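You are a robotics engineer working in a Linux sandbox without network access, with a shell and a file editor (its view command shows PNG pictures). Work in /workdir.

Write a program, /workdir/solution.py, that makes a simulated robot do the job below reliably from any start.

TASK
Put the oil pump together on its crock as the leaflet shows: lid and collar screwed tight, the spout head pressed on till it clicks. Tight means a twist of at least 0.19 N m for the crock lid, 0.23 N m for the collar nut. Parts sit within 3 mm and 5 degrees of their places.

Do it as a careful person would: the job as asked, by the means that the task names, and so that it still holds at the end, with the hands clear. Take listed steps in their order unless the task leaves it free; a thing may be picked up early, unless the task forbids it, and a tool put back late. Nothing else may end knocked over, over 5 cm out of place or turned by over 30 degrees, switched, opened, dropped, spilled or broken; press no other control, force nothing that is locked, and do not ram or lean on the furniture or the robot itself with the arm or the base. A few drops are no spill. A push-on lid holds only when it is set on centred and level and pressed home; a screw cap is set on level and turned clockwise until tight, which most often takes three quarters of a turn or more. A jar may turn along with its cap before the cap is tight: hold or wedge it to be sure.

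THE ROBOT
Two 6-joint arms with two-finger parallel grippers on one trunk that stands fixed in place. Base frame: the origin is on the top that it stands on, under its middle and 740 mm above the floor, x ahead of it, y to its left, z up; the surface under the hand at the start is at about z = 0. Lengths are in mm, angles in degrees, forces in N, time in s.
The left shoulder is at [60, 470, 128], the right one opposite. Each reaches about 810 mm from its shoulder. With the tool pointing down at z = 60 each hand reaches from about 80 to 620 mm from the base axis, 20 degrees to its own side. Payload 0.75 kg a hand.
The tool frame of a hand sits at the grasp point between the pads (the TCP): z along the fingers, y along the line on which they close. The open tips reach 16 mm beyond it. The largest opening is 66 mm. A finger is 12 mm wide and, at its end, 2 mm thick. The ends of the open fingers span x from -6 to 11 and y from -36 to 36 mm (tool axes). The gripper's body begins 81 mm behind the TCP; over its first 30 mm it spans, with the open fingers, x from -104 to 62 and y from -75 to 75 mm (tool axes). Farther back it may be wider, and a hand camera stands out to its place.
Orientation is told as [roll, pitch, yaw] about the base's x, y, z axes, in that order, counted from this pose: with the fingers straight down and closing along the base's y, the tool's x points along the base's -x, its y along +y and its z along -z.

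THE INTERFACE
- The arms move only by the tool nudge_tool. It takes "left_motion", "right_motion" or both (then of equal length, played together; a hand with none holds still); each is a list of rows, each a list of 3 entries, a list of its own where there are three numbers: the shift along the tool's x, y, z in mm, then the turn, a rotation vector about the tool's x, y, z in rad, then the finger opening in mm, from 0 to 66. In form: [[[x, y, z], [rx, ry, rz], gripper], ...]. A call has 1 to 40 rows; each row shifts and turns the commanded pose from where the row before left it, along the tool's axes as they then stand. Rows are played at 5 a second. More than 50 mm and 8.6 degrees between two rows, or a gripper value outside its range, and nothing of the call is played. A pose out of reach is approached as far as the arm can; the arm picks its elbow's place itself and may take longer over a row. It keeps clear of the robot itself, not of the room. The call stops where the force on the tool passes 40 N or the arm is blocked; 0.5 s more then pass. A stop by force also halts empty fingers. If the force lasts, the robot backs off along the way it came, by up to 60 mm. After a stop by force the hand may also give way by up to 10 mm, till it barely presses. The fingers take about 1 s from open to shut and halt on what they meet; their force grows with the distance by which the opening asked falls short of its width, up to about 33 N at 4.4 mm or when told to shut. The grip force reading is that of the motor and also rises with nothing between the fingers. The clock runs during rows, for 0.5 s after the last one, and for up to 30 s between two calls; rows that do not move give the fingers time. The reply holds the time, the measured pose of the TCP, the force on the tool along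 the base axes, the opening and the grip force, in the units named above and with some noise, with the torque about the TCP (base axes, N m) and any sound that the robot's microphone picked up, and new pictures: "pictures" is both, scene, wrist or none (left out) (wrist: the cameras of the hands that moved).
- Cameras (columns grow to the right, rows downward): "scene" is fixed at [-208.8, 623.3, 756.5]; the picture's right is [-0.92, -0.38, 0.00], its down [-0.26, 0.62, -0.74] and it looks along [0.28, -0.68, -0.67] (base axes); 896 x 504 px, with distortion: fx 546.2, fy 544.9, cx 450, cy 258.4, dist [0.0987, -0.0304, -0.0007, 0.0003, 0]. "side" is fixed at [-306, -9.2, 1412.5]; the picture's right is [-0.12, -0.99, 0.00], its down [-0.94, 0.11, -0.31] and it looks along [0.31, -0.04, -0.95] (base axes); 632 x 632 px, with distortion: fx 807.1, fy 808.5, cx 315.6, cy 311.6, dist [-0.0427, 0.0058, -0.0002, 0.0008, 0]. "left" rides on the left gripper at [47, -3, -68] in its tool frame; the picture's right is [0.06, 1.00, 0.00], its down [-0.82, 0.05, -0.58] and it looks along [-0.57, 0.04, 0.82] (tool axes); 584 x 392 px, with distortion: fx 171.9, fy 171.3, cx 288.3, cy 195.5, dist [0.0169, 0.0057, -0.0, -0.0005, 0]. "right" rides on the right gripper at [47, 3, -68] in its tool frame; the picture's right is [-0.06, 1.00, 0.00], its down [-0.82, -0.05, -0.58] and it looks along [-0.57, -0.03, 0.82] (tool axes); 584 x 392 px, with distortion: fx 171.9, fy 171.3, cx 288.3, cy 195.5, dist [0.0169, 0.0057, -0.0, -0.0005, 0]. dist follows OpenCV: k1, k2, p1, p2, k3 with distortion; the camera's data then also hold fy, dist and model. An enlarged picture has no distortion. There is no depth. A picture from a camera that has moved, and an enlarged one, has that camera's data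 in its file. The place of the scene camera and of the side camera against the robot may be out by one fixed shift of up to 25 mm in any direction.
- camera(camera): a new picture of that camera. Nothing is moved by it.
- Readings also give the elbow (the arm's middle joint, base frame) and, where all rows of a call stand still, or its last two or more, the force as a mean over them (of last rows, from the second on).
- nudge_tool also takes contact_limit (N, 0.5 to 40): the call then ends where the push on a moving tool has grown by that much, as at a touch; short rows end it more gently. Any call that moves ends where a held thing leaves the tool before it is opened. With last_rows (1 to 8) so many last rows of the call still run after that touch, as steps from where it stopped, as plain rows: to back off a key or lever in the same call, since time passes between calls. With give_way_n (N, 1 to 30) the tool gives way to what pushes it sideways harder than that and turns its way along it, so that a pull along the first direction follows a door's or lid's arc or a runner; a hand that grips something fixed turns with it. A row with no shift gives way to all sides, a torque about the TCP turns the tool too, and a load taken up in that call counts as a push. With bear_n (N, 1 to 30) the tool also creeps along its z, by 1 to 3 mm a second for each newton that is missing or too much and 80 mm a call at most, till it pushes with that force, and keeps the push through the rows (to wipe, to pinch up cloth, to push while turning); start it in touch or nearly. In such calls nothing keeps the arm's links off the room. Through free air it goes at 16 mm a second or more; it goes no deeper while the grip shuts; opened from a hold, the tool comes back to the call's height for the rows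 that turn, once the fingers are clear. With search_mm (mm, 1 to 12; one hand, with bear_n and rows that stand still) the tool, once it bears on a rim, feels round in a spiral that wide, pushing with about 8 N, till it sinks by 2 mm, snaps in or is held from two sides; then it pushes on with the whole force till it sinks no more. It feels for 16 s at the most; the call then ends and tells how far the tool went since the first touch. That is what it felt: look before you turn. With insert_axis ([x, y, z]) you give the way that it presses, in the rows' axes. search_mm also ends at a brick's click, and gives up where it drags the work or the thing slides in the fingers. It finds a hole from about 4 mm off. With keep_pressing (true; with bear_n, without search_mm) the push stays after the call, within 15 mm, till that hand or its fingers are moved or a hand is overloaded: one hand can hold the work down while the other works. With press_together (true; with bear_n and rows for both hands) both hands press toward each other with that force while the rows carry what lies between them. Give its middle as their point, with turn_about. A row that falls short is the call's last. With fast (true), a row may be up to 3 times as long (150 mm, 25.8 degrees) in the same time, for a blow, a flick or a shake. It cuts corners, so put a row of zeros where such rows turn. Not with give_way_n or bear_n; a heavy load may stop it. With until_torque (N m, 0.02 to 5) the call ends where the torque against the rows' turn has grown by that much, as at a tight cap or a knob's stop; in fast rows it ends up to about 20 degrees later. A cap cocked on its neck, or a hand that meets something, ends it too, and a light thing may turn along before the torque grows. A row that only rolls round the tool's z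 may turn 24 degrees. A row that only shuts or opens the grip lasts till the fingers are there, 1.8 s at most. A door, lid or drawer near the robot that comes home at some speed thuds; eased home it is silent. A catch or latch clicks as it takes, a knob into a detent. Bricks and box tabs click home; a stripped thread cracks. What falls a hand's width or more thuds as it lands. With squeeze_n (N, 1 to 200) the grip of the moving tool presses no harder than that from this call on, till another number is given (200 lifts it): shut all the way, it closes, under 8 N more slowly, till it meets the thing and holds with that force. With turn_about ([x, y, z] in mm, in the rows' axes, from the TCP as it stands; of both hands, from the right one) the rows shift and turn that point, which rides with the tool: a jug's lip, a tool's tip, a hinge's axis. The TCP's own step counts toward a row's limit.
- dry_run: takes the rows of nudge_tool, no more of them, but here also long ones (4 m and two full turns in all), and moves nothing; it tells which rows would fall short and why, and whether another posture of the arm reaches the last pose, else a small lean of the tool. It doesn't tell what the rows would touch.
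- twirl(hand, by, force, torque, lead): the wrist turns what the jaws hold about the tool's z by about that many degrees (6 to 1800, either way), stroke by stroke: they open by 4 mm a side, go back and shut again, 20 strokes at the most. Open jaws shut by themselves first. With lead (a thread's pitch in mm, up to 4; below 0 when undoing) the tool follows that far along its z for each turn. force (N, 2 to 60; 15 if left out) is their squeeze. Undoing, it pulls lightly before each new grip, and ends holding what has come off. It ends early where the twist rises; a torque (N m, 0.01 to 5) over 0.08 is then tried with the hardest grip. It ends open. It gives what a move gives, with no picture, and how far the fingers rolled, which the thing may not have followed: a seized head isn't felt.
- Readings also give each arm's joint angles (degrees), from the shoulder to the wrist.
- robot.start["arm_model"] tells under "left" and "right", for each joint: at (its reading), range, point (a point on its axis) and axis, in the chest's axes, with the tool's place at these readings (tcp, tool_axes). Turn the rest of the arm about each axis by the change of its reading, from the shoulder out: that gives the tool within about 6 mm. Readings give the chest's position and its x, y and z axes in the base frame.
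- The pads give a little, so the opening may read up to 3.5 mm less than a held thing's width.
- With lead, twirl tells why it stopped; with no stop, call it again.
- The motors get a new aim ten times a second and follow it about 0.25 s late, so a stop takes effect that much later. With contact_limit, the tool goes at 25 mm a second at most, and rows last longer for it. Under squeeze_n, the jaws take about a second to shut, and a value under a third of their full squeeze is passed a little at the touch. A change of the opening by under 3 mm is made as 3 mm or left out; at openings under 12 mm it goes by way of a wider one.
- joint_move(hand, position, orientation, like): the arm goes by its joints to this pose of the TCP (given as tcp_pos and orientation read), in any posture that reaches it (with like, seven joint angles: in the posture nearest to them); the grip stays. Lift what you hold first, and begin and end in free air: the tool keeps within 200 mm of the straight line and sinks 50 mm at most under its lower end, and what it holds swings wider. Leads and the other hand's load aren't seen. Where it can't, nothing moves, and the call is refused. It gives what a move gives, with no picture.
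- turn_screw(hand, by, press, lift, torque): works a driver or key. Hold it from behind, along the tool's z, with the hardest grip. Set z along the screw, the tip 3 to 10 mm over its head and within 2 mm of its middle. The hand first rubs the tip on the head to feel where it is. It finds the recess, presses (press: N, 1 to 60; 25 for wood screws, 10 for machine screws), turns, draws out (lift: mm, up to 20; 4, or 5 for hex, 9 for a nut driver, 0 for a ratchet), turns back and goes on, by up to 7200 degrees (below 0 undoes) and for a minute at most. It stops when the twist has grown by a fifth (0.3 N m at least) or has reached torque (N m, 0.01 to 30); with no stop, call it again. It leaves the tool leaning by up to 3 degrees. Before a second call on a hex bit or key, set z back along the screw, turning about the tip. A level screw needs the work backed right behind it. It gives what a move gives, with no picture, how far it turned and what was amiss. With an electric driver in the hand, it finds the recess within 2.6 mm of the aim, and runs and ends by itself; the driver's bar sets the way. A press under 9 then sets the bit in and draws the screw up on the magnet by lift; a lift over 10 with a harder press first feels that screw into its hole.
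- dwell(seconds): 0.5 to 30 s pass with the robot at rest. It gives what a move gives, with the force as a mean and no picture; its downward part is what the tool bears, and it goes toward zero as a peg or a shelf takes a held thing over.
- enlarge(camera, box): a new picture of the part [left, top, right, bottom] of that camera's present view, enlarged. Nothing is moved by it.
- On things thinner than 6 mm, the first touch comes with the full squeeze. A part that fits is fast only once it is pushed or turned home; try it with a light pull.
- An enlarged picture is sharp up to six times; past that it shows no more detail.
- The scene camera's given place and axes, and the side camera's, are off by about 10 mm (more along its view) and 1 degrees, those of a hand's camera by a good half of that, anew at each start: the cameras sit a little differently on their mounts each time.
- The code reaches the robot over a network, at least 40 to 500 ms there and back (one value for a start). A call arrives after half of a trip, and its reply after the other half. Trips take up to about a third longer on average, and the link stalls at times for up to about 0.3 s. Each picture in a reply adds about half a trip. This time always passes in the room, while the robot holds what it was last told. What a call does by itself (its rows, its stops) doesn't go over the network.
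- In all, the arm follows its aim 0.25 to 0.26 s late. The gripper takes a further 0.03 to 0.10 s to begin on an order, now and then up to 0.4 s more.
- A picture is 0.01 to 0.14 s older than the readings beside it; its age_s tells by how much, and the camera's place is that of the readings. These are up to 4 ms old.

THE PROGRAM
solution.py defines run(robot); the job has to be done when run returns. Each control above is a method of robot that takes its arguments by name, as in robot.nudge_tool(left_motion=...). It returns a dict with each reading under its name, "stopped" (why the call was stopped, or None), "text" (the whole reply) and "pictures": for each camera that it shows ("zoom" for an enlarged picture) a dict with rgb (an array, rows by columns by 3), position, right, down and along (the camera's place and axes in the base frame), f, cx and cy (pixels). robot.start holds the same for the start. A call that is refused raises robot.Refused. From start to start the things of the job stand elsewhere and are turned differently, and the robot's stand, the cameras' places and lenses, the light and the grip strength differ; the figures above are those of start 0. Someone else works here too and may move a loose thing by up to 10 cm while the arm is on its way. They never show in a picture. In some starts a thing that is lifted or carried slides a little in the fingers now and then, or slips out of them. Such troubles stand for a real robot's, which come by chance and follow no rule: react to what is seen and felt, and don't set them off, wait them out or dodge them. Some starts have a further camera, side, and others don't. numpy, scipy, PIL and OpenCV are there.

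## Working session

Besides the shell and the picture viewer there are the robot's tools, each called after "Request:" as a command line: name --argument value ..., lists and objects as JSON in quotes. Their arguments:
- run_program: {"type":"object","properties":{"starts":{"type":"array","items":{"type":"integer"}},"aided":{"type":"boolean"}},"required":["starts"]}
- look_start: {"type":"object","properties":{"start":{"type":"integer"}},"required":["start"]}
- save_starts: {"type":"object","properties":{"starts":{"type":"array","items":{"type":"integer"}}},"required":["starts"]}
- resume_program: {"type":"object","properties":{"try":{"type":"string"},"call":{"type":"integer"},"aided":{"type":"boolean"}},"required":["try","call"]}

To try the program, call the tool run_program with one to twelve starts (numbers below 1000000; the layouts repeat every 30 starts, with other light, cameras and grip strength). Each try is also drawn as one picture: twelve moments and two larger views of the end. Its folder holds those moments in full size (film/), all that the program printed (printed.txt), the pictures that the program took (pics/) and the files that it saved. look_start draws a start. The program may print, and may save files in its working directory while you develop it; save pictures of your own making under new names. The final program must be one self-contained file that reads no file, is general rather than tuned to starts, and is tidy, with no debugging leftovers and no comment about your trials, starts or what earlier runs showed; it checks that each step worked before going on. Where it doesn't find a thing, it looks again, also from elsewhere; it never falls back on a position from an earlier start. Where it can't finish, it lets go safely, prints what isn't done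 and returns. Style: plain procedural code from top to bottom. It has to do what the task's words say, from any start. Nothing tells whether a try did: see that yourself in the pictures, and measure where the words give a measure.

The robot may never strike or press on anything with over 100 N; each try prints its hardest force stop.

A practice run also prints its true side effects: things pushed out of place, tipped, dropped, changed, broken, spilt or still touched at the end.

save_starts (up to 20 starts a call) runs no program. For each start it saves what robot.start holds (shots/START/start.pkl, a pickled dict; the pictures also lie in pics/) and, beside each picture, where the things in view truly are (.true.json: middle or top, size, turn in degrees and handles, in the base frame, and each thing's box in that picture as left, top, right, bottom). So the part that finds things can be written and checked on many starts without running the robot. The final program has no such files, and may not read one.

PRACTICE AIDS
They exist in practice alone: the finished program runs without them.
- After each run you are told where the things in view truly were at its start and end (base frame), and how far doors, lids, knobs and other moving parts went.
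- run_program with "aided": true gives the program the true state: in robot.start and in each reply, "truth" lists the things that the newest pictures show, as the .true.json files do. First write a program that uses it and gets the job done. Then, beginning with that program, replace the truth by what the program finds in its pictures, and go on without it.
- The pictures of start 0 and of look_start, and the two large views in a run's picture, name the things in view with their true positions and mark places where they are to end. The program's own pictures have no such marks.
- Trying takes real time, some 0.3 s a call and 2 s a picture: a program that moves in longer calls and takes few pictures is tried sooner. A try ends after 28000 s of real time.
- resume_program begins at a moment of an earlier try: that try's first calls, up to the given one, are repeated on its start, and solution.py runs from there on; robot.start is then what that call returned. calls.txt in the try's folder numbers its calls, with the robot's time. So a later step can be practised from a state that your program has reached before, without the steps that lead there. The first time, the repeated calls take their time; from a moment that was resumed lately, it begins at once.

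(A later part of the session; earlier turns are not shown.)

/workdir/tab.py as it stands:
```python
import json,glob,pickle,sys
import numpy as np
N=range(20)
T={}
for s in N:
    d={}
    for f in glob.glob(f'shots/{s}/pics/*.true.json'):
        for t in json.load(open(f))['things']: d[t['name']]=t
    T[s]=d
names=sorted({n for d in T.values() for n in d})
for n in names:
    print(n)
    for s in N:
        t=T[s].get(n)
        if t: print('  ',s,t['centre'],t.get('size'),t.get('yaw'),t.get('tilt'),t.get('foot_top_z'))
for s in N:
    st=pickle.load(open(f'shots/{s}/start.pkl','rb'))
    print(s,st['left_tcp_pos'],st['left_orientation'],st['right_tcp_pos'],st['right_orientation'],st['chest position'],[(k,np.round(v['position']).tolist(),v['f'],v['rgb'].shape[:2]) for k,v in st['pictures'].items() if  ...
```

View /workdir/v/sheet0.png

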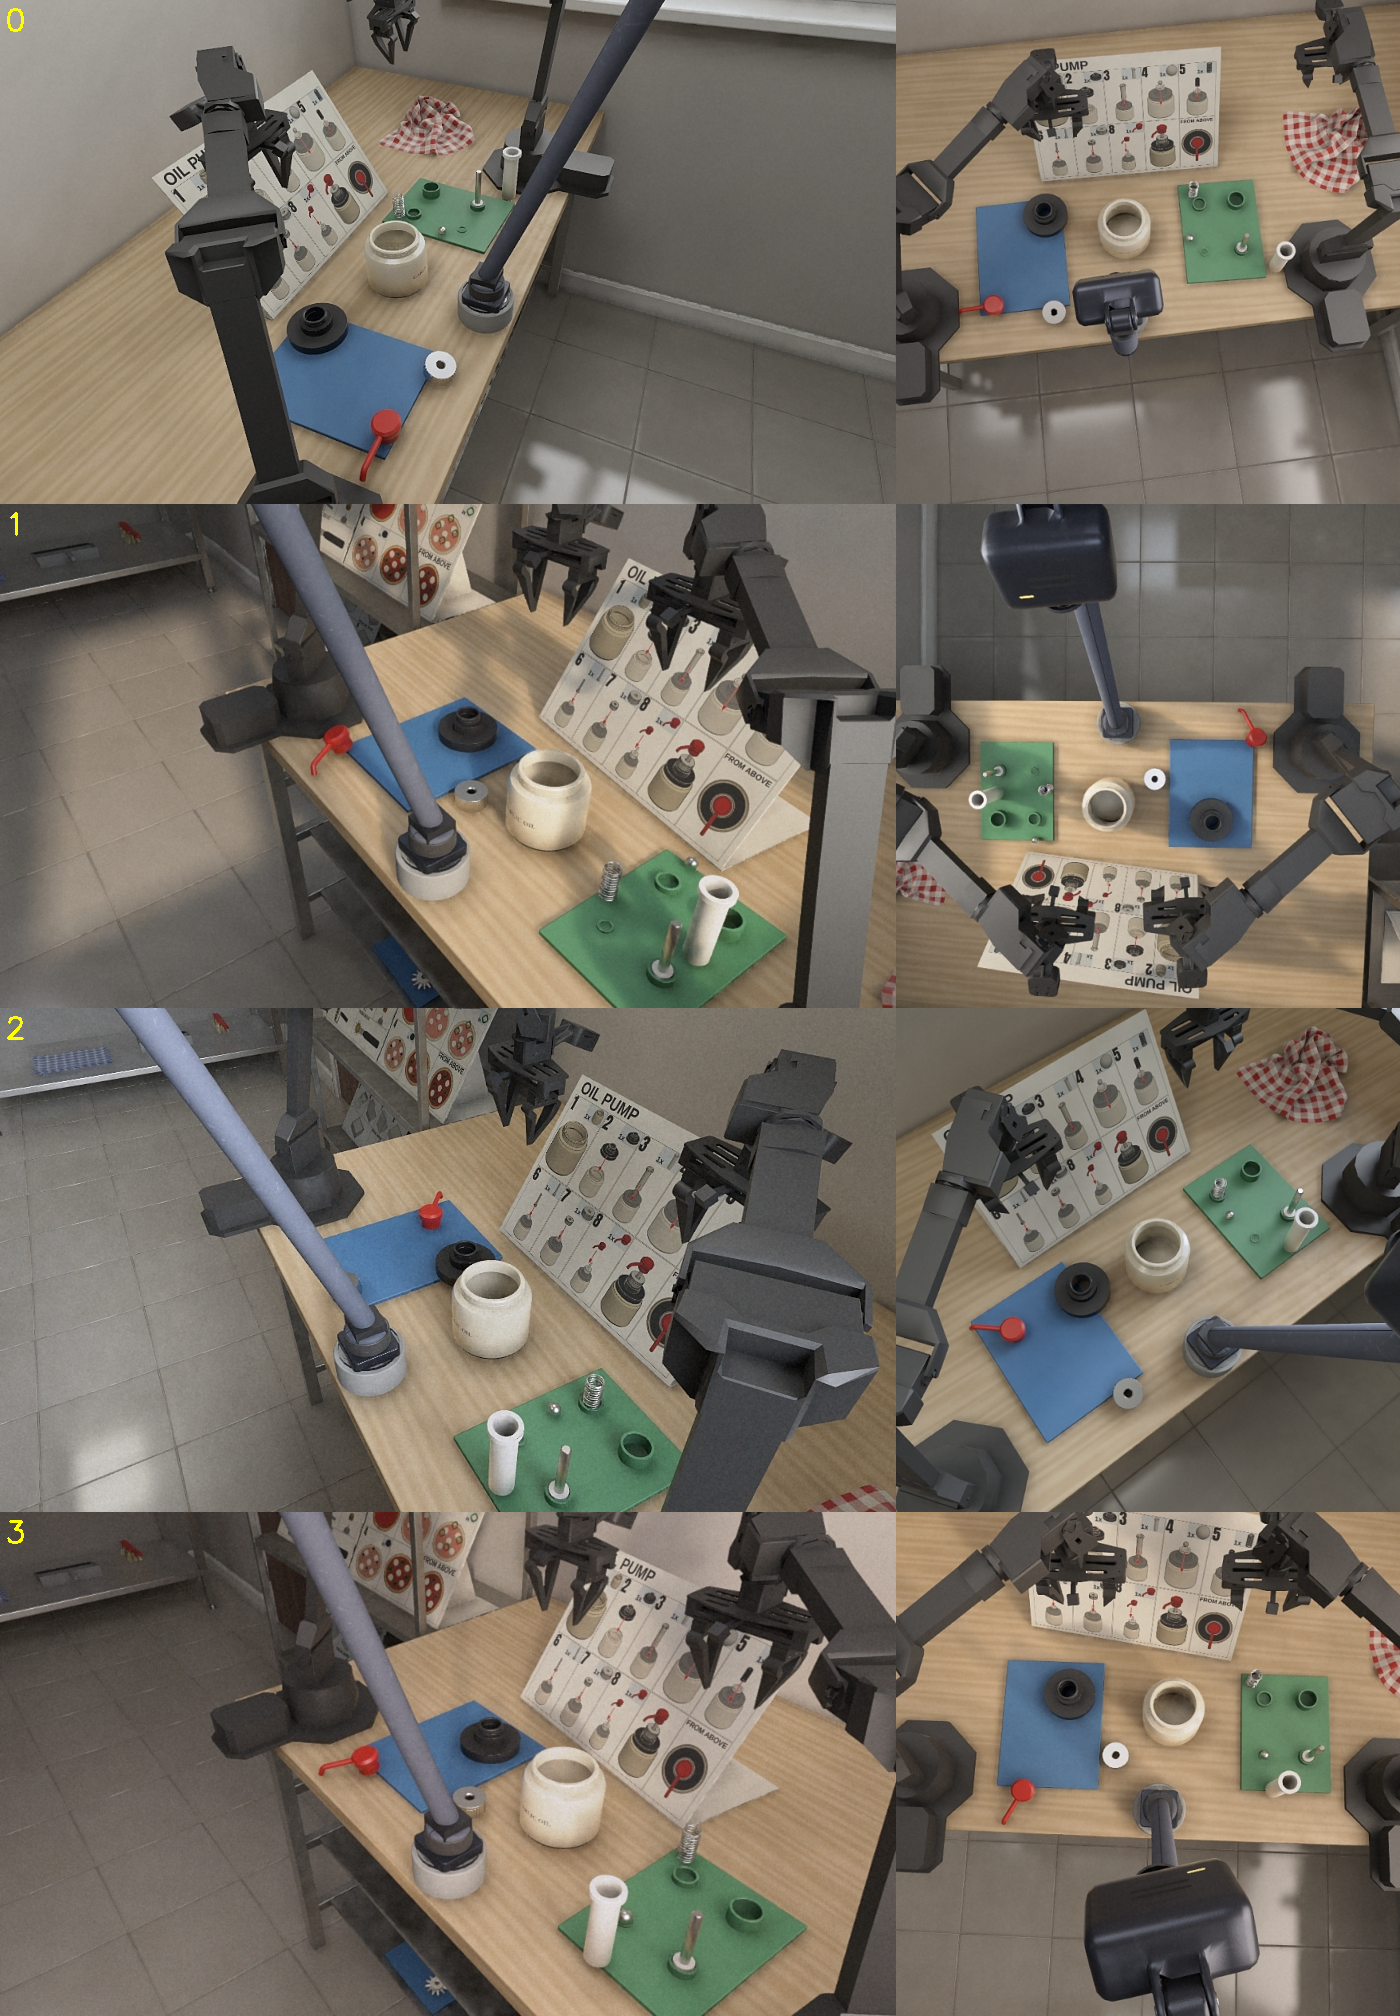

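View /workdir/v/sheet1.png

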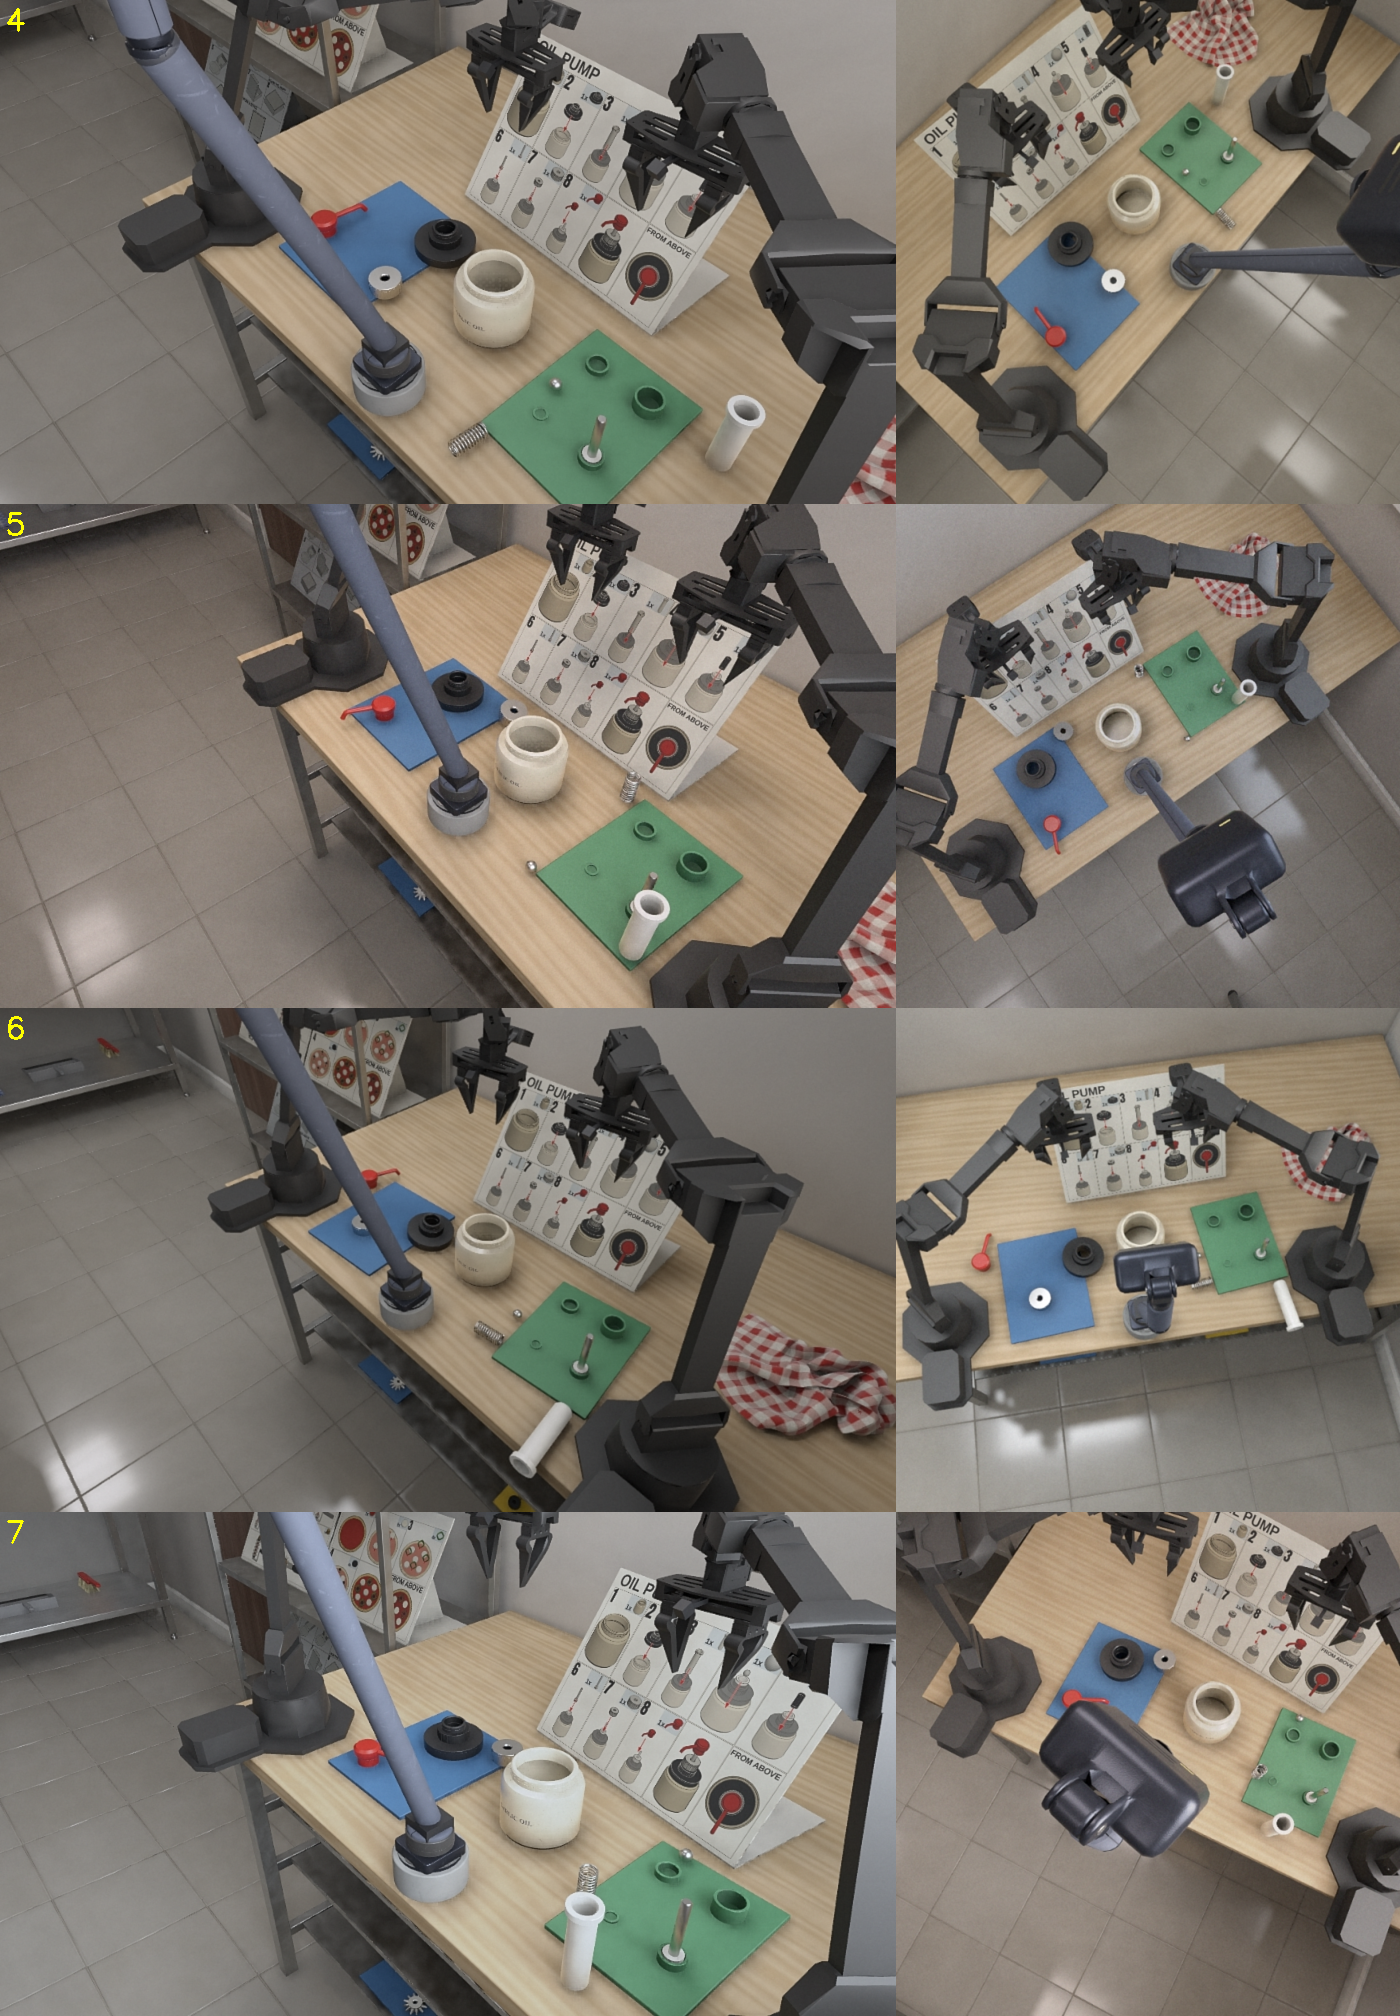

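View /workdir/v/sheet3.png

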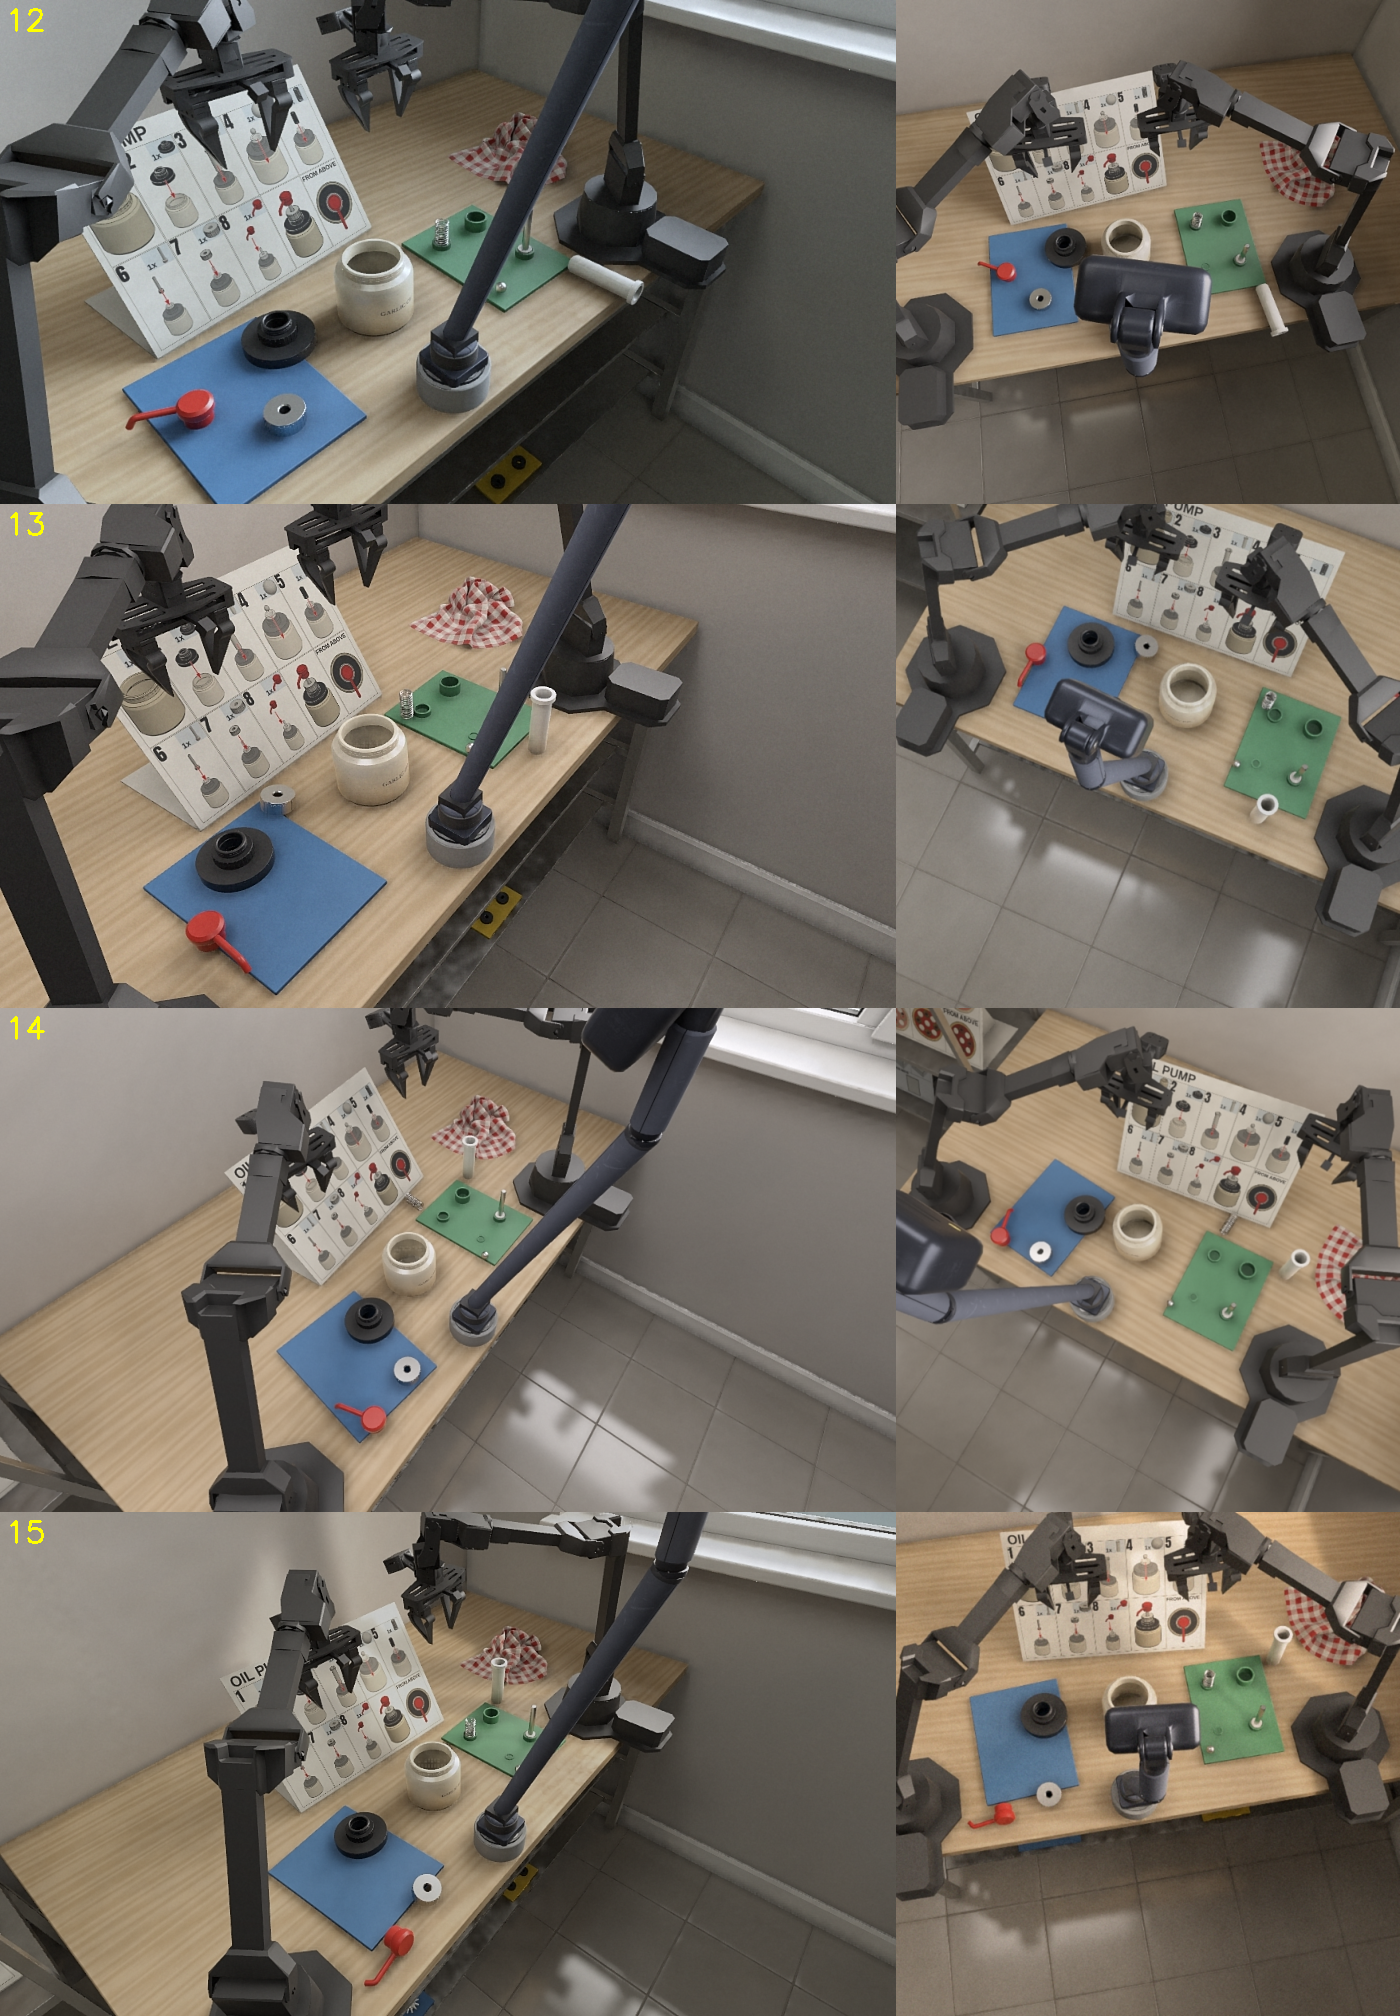

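```bash
cd /workdir; cat > solution.py <<'E'
import numpy as np, pickle, os, time
from scipy.spatial.transform import Rotation as Rot
R0=np.diag([-1.,1,-1])
def ori(rpy): return Rot.from_euler('xyz',rpy,degrees=True).as_matrix()@R0
def pose(r,h): return np.array(r[h+'_tcp_pos'],float), ori(r[h+'_orientation'])
def rows_to(p0,Ra,p1,Rb,g,step=30,rstep=6):
    rv=Rot.from_matrix(Ra.T@Rb).as_rotvec()
    n=int(max(1,np.ceil(np.linalg.norm(p1-p0)/step),np.ceil(np.degrees(np.linalg.norm(rv))/rstep)))
    rows=[];R=Ra
    for i in range(n):
        rows.append([(R.T@(p1-p0)/n).tolist(),(rv/n).tolist(),g]); R=R@Rot.from_rotvec(rv/n).as_matrix()
    return rows
def run(robot):
    print(os.getcwd(),os.listdir('.'),os.path.exists('/workdir/tab.py'),os.cpu_count())
    log=[]
    r=robot.start
    cmd={h:pose(r,h) for h in('left','right')}
    def go(h,p,rpy,g=66,pic='wrist',still=2):
        nonlocal r
        p=np.array(p,float);R=ori(rpy)
        rows=rows_to(*cmd[h],p,R,g)+[[[0,0,0],[0,0,0],g]]*still
        t=time.time()
        r=robot.nudge_tool(**{h+'_motion':rows},pictures=pic)
        cmd[h]=(p,R)
        print(h,p,rpy,'->',r[h+'_tcp_pos'],r[h+'_orientation'],r[h+'_force'],r[h+'_joint angles'],r['stopped'],r['clock'],round(time.time()-t,1))
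        log.append((h,r))
    go('left',[250,330,300],[0,0,0]); print(r['text'])
    go('left',[250,330,300],[0,0,0],pic='none')
    go('left',[250,330,300],[0,0,0],pic='none')
    for h,s in(('right',-1),('left',1)):
        for p,rpy in [([200,250,230],[0,0,0]),([200,150,230],[0,0,0]),([200,20,230],[0,0,0]),([120,150,230],[0,0,0]),([120,250,200],[0,0,0]),
                  ([200,250,170],[0,0,0]),([200,200,170],[0,0,-30]),([200,200,170],[0,0,-60]),([200,200,170],[0,0,-90]),([170,100,200],[0,0,-60]),([170,20,200],[0,0,-60]),([170,20,260],[0,0,-60]),
                  ([170,20,260],[0,0,0]),([170,120,240],[0,0,40]),([170,200,240],[0,20,0]),([170,200,240],[0,-20,0]),([170,150,240],[-25,0,0]),([170,150,240],[25,0,0]),([200,250,230],[0,0,0]),([250,330,300],[0,0,0])]:
            go(h,[p[0],s*p[1],p[2]],[s*rpy[0],rpy[1],s*rpy[2]])
        for g in (40,20,0):
            go(h,[250,s*330,300],[0,0,0],g=g,still=5)
            print(r[h+'_gripper_width'],r[h+'_grasp_force'])
    pickle.dump(log,open('log.pkl','wb'))
E
```

```text
(no output)
```

Request:
run_program --starts '[1,3]' --aided true

```text
start 1: the program ran to its end; ended at 102 s after 49 calls; force stops 0; side effects: none; picture: runs/003_start1/film.png
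truly, at the start (base frame, mm): pump barrel middle [170.0, -296.0, 68.0], turned -62.0 degrees; valve ball middle [283.0, -202.0, 17.0], turned 152.0 degrees; pump spring middle [157.0, -171.0, 34.0], turned 83.0 degrees; piston rod middle [117.0, -290.0, 56.0], turned -90.0 degrees; crock lid middle [227.0, 220.0, 31.0], turned -90.0 degrees; collar nut middle [131.0, 85.0, 11.0], turned -100.0 degrees; spout head middle [6.0, 307.0, 17.0], turned -67.0 degrees; oil pump leaflet middle [435.0, -29.0, 133.0], turned -97.0 degrees; stoneware crock middle [187.0, -20.0, 54.0], turned -90.0 degrees; blue drying board middle [167.0, 220.0, 4.0], turned -90.0 degrees; green drying board middle [167.0, -250.0, 15.0], turned -90.0 degrees
truly, at the end (base frame, mm): pump barrel middle [170.0, -296.0, 68.0], turned -62.0 degrees; valve ball middle [283.0, -202.0, 17.0], turned 152.0 degrees; pump spring middle [157.0, -171.0, 34.0], turned 83.0 degrees; piston rod middle [117.0, -290.0, 56.0], turned -90.0 degrees; crock lid middle [227.0, 220.0, 31.0], turned -90.0 degrees; collar nut middle [131.0, 85.0, 11.0], turned -100.0 degrees; spout head middle [6.0, 307.0, 17.0], turned -67.0 degrees; green drying board middle [167.0, -250.0, 15.0], turned -90.0 degrees; blue drying board middle [167.0, 220.0, 4.0], turned -90.0 degrees; napkin middle [362.0, -571.0, 16.0], its own corners [[402.0, -603.0, 1.0], [350.0, -662.0, 16.0], [258.0, -541.0, 1.0], [460.0, -445.0, 1.0]], 34% lying open; stoneware crock middle [187.0, -20.0, 54.0], turned -90.0 degrees; oil pump leaflet middle [435.0, -29.0, 133.0], turned -97.0 degrees
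8] [62.7, -9.7, 0.0, 112.3, -0.4, 77.5, 33.1] None 67.2 2.8
left [200. 200. 170.] [0, 0, -60] -> [198.9, 202.5, 169.2] [0.3, 0.0, -59.8] [-3.6, 7.5, -4.1] [62.8, -9.7, 0.0, 112.1, -0.4, 77.6, 3.1] None 69.3 3.9
left [200. 200. 170.] [0, 0, -90] -> [199.2, 202.3, 169.4] [0.3, 0.1, -89.6] [-1.9, 3.9, -0.5] [62.8, -9.6, 0.0, 112.1, -0.4, 77.5, -26.8] None 71.3 2.9
left [170. 100. 200.] [0, 0, -60] -> [170.0, 103.4, 198.0] [0.6, -0.2, -60.3] [-2.7, 11.1, -5.4] [73.6, 4.7, 0.0, 90.0, -0.6, 85.3, 13.3] None 73.3 3.1
left [170.  20. 200.] [0, 0, -60] -> [169.1, 22.1, 200.4] [0.7, 0.0, -60.1] [-2.4, 11.9, -4.6] [76.6, 20.7, 0.0, 66.9, -0.7, 92.6, 16.5] None 74.9 3.6
left [170.  20. 260.] [0, 0, -60] -> [170.4, 18.3, 260.2] [0.6, -0.3, -60.0] [-4.6, 17.7, -10.7] [76.5, 23.9, 0.0, 50.2, -0.7, 105.8, 16.3] None 76.3 2.6
left [170.  20. 260.] [0, 0, 0] -> [170.5, 18.3, 256.3] [0.5, -0.4, -0.4] [3.1, -14.0, 7.9] [76.5, 24.1, 0.0, 50.8, -0.5, 105.5, 76.0] None 79.4 3.4
left [170. 120. 240.] [0, 0, 40] -> [168.9, 120.1, 236.8] [0.4, -0.7, 39.5] [2.9, -13.3, 5.6] [73.0, 1.8, 0.0, 86.2, -0.5, 92.6, 112.3] None 81.8 4.3
left [170. 200. 240.] [0, 20, 0] -> [171.0, 196.6, 238.7] [0.1, 19.7, 0.2] [4.3, -9.1, 2.3] [56.8, -6.2, 0.0, 97.4, 16.7, 99.6, 58.2] None 84.4 4.1
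left [170. 200. 240.] [0, -20, 0] -> [170.5, 199.6, 238.8] [0.0, -20.1, -0.1] [1.3, -7.8, 4.6] [81.2, -16.2, 0.0, 107.4, -19.8, 85.8, 82.0] None 86.8 4.8
left [170. 150. 240.] [-25, 0, 0] -> [171.0, 150.2, 238.5] [-24.8, -0.3, -0.1] [4.0, -9.0, 5.7] [65.0, -18.6, 0.0, 110.8, 11.0, 65.4, 62.1] None 89.0 3.7
left [170. 150. 240.] [25, 0, 0] -> [168.9, 152.7, 239.3] [24.8, -0.4, -0.3] [-3.6, 12.6, -7.9] [75.0, 11.0, 0.0, 77.3, -7.4, 115.6, 73.0] None 91.9 3.5
left [200. 250. 230.] [0, 0, 0] -> [198.7, 250.0, 231.1] [0.2, -0.2, 0.1] [5.2, -8.3, 6.6] [58.0, -18.7, 0.0, 108.8, -0.3, 90.0, 58.0] None 93.9 4.0
left [250. 330. 300.] [0, 0, 0] -> [248.0, 331.2, 293.2] [0.2, 0.4, 0.1] [-0.6, -0.9, -6.7] [36.3, -22.1, 0.0, 99.7, 0.1, 102.9, 36.4] None 95.7 3.3
left [250. 330. 300.] [0, 0, 0] -> [248.1, 331.1, 294.1] [0.1, 0.3, 0.1] [-0.4, 0.3, -6.6] [36.3, -22.1, 0.0, 99.5, 0.1, 102.9, 36.4] None 97.9 3.4
40.0 0.0
left [250. 330. 300.] [0, 0, 0] -> [248.1, 331.1, 294.5] [0.0, 0.2, 0.1] [1.8, -0.9, -3.8] [36.3, -22.2, 0.0, 99.5, 0.1, 102.9, 36.4] None 100.1 4.4
20.0 0.0
left [250. 330. 300.] [0, 0, 0] -> [248.3, 331.0, 294.8] [0.0, 0.2, 0.1] [1.2, -0.7, -3.3] [36.3, -22.2, 0.0, 99.4, 0.1, 102.9, 36.4] None 102.2 2.9
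0.0 25.6

start 3: the program ran to its end; ended at 112 s after 49 calls; force stops 0; side effects: none; picture: runs/003_start3/film.png
truly, at the start (base frame, mm): pump barrel middle [49.0, -223.0, 68.0], turned 72.0 degrees; valve ball middle [117.0, -205.0, 17.0], turned -90.0 degrees; pump spring middle [266.0, -180.0, 34.0], turned 40.0 degrees; piston rod middle [117.0, -290.0, 56.0], turned -90.0 degrees; crock lid middle [225.0, 186.0, 31.0], turned -170.0 degrees; collar nut middle [104.0, 88.0, 11.0], turned -90.0 degrees; spout head middle [4.0, 277.0, 17.0], turned -120.0 degrees; oil pump leaflet middle [439.0, 55.0, 133.0], turned -98.0 degrees; stoneware crock middle [187.0, -20.0, 54.0], turned -90.0 degrees; blue drying board middle [167.0, 220.0, 4.0], turned -90.0 degrees; green drying board middle [167.0, -250.0, 15.0], turned -90.0 degrees
truly, at the end (base frame, mm): pump barrel middle [49.0, -223.0, 68.0], turned 72.0 degrees; valve ball middle [117.0, -205.0, 17.0], turned -90.0 degrees; pump spring middle [266.0, -180.0, 34.0], turned 40.0 degrees; piston rod middle [117.0, -290.0, 56.0], turned -90.0 degrees; crock lid middle [225.0, 186.0, 31.0], turned -170.0 degrees; collar nut middle [104.0, 88.0, 11.0], turned -90.0 degrees; spout head middle [4.0, 277.0, 17.0], turned -120.0 degrees; green drying board middle [167.0, -250.0, 15.0], turned -90.0 degrees; blue drying board middle [167.0, 220.0, 4.0], turned -90.0 degrees; napkin middle [362.0, -571.0, 16.0], its own corners [[402.0, -603.0, 1.0], [350.0, -662.0, 16.0], [258.0, -541.0, 1.0], [460.0, -445.0, 1.0]], 34% lying open; oil pump leaflet middle [439.0, 55.0, 133.0], turned -98.0 degrees; stoneware crock middle [187.0, -20.0, 54.0], turned -90.0 degrees
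.4, -9.7, 0.0, 112.2, -0.2, 77.4, 32.7] None 73.0 3.5
left [200. 200. 170.] [0, 0, -60] -> [199.9, 201.5, 170.2] [0.2, -0.2, -59.9] [-1.4, 1.4, -1.0] [62.6, -9.6, 0.0, 111.8, -0.2, 77.5, 2.7] None 75.2 3.6
left [200. 200. 170.] [0, 0, -90] -> [200.6, 201.1, 170.2] [0.5, -0.2, -90.1] [1.2, -1.8, 3.0] [62.6, -9.6, 0.0, 111.8, -0.3, 77.3, -27.5] None 77.5 3.3
left [170. 100. 200.] [0, 0, -60] -> [169.6, 101.6, 199.7] [0.4, -0.4, -60.1] [-3.2, 10.5, -4.7] [73.7, 4.8, 0.0, 89.6, -0.5, 85.4, 13.6] None 79.7 3.4
left [170.  20. 200.] [0, 0, -60] -> [171.0, 22.6, 199.1] [0.5, -0.1, -60.1] [-2.1, 13.8, -5.7] [76.3, 20.7, 0.0, 67.2, -0.5, 92.2, 16.1] None 81.5 4.2
left [170.  20. 260.] [0, 0, -60] -> [170.8, 21.4, 259.8] [0.5, -0.2, -60.0] [-4.2, 15.5, -9.1] [76.3, 23.2, 0.0, 51.5, -0.5, 105.3, 16.2] None 83.2 3.2
left [170.  20. 260.] [0, 0, 0] -> [170.7, 20.1, 259.4] [0.0, -0.6, -0.1] [1.7, -9.2, 6.1] [76.4, 23.4, 0.0, 51.3, -0.6, 105.2, 76.2] None 86.4 4.4
left [170. 120. 240.] [0, 0, 40] -> [169.4, 119.2, 237.6] [0.2, -0.7, 39.7] [3.8, -12.1, 5.3] [73.0, 1.9, 0.0, 85.9, -0.5, 92.6, 112.6] None 89.0 4.7
left [170. 200. 240.] [0, 20, 0] -> [171.2, 197.8, 237.5] [0.0, 19.6, -0.1] [5.8, -8.5, 2.1] [56.8, -6.5, 0.0, 97.9, 16.5, 99.3, 57.8] None 91.8 4.1
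left [170. 200. 240.] [0, -20, 0] -> [170.3, 199.7, 238.4] [0.1, -20.3, 0.0] [1.5, -8.4, 4.5] [81.4, -16.2, 0.0, 107.5, -20.1, 85.8, 82.3] None 94.4 4.4
left [170. 150. 240.] [-25, 0, 0] -> [170.7, 149.6, 237.3] [-24.7, -0.4, 0.0] [3.9, -7.6, 3.2] [65.2, -18.5, 0.0, 110.9, 10.7, 65.2, 62.5] None 96.8 3.8
left [170. 150. 240.] [25, 0, 0] -> [169.2, 151.7, 239.5] [25.0, -0.2, 0.0] [-2.4, 11.0, -4.5] [74.9, 11.4, 0.0, 76.7, -7.2, 116.0, 73.2] None 99.9 5.5
left [200. 250. 230.] [0, 0, 0] -> [200.8, 249.7, 229.4] [0.2, -0.2, -0.2] [3.6, -6.9, 3.5] [57.7, -18.4, 0.0, 108.8, -0.3, 89.7, 57.5] None 102.1 4.1
left [250. 330. 300.] [0, 0, 0] -> [251.5, 331.3, 295.7] [0.1, 0.3, -0.2] [0.3, -0.1, -5.6] [35.8, -21.6, 0.0, 98.8, 0.1, 103.2, 35.6] None 104.1 4.2
left [250. 330. 300.] [0, 0, 0] -> [251.2, 331.8, 296.8] [0.0, 0.1, -0.2] [1.9, -1.7, -1.6] [35.8, -21.8, 0.0, 98.7, 0.1, 103.2, 35.6] None 106.5 3.8
40.0 0.0
left [250. 330. 300.] [0, 0, 0] -> [251.1, 331.9, 297.3] [0.0, 0.1, -0.1] [-2.0, 0.6, -5.2] [35.8, -21.8, 0.0, 98.6, 0.1, 103.2, 35.6] None 108.9 3.1
20.0 0.2
left [250. 330. 300.] [0, 0, 0] -> [251.2, 331.7, 297.6] [-0.1, 0.0, -0.1] [-1.0, 0.5, -4.8] [35.8, -21.8, 0.0, 98.6, 0.1, 103.3, 35.6] None 111.3 3.7
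0.0 25.8
```

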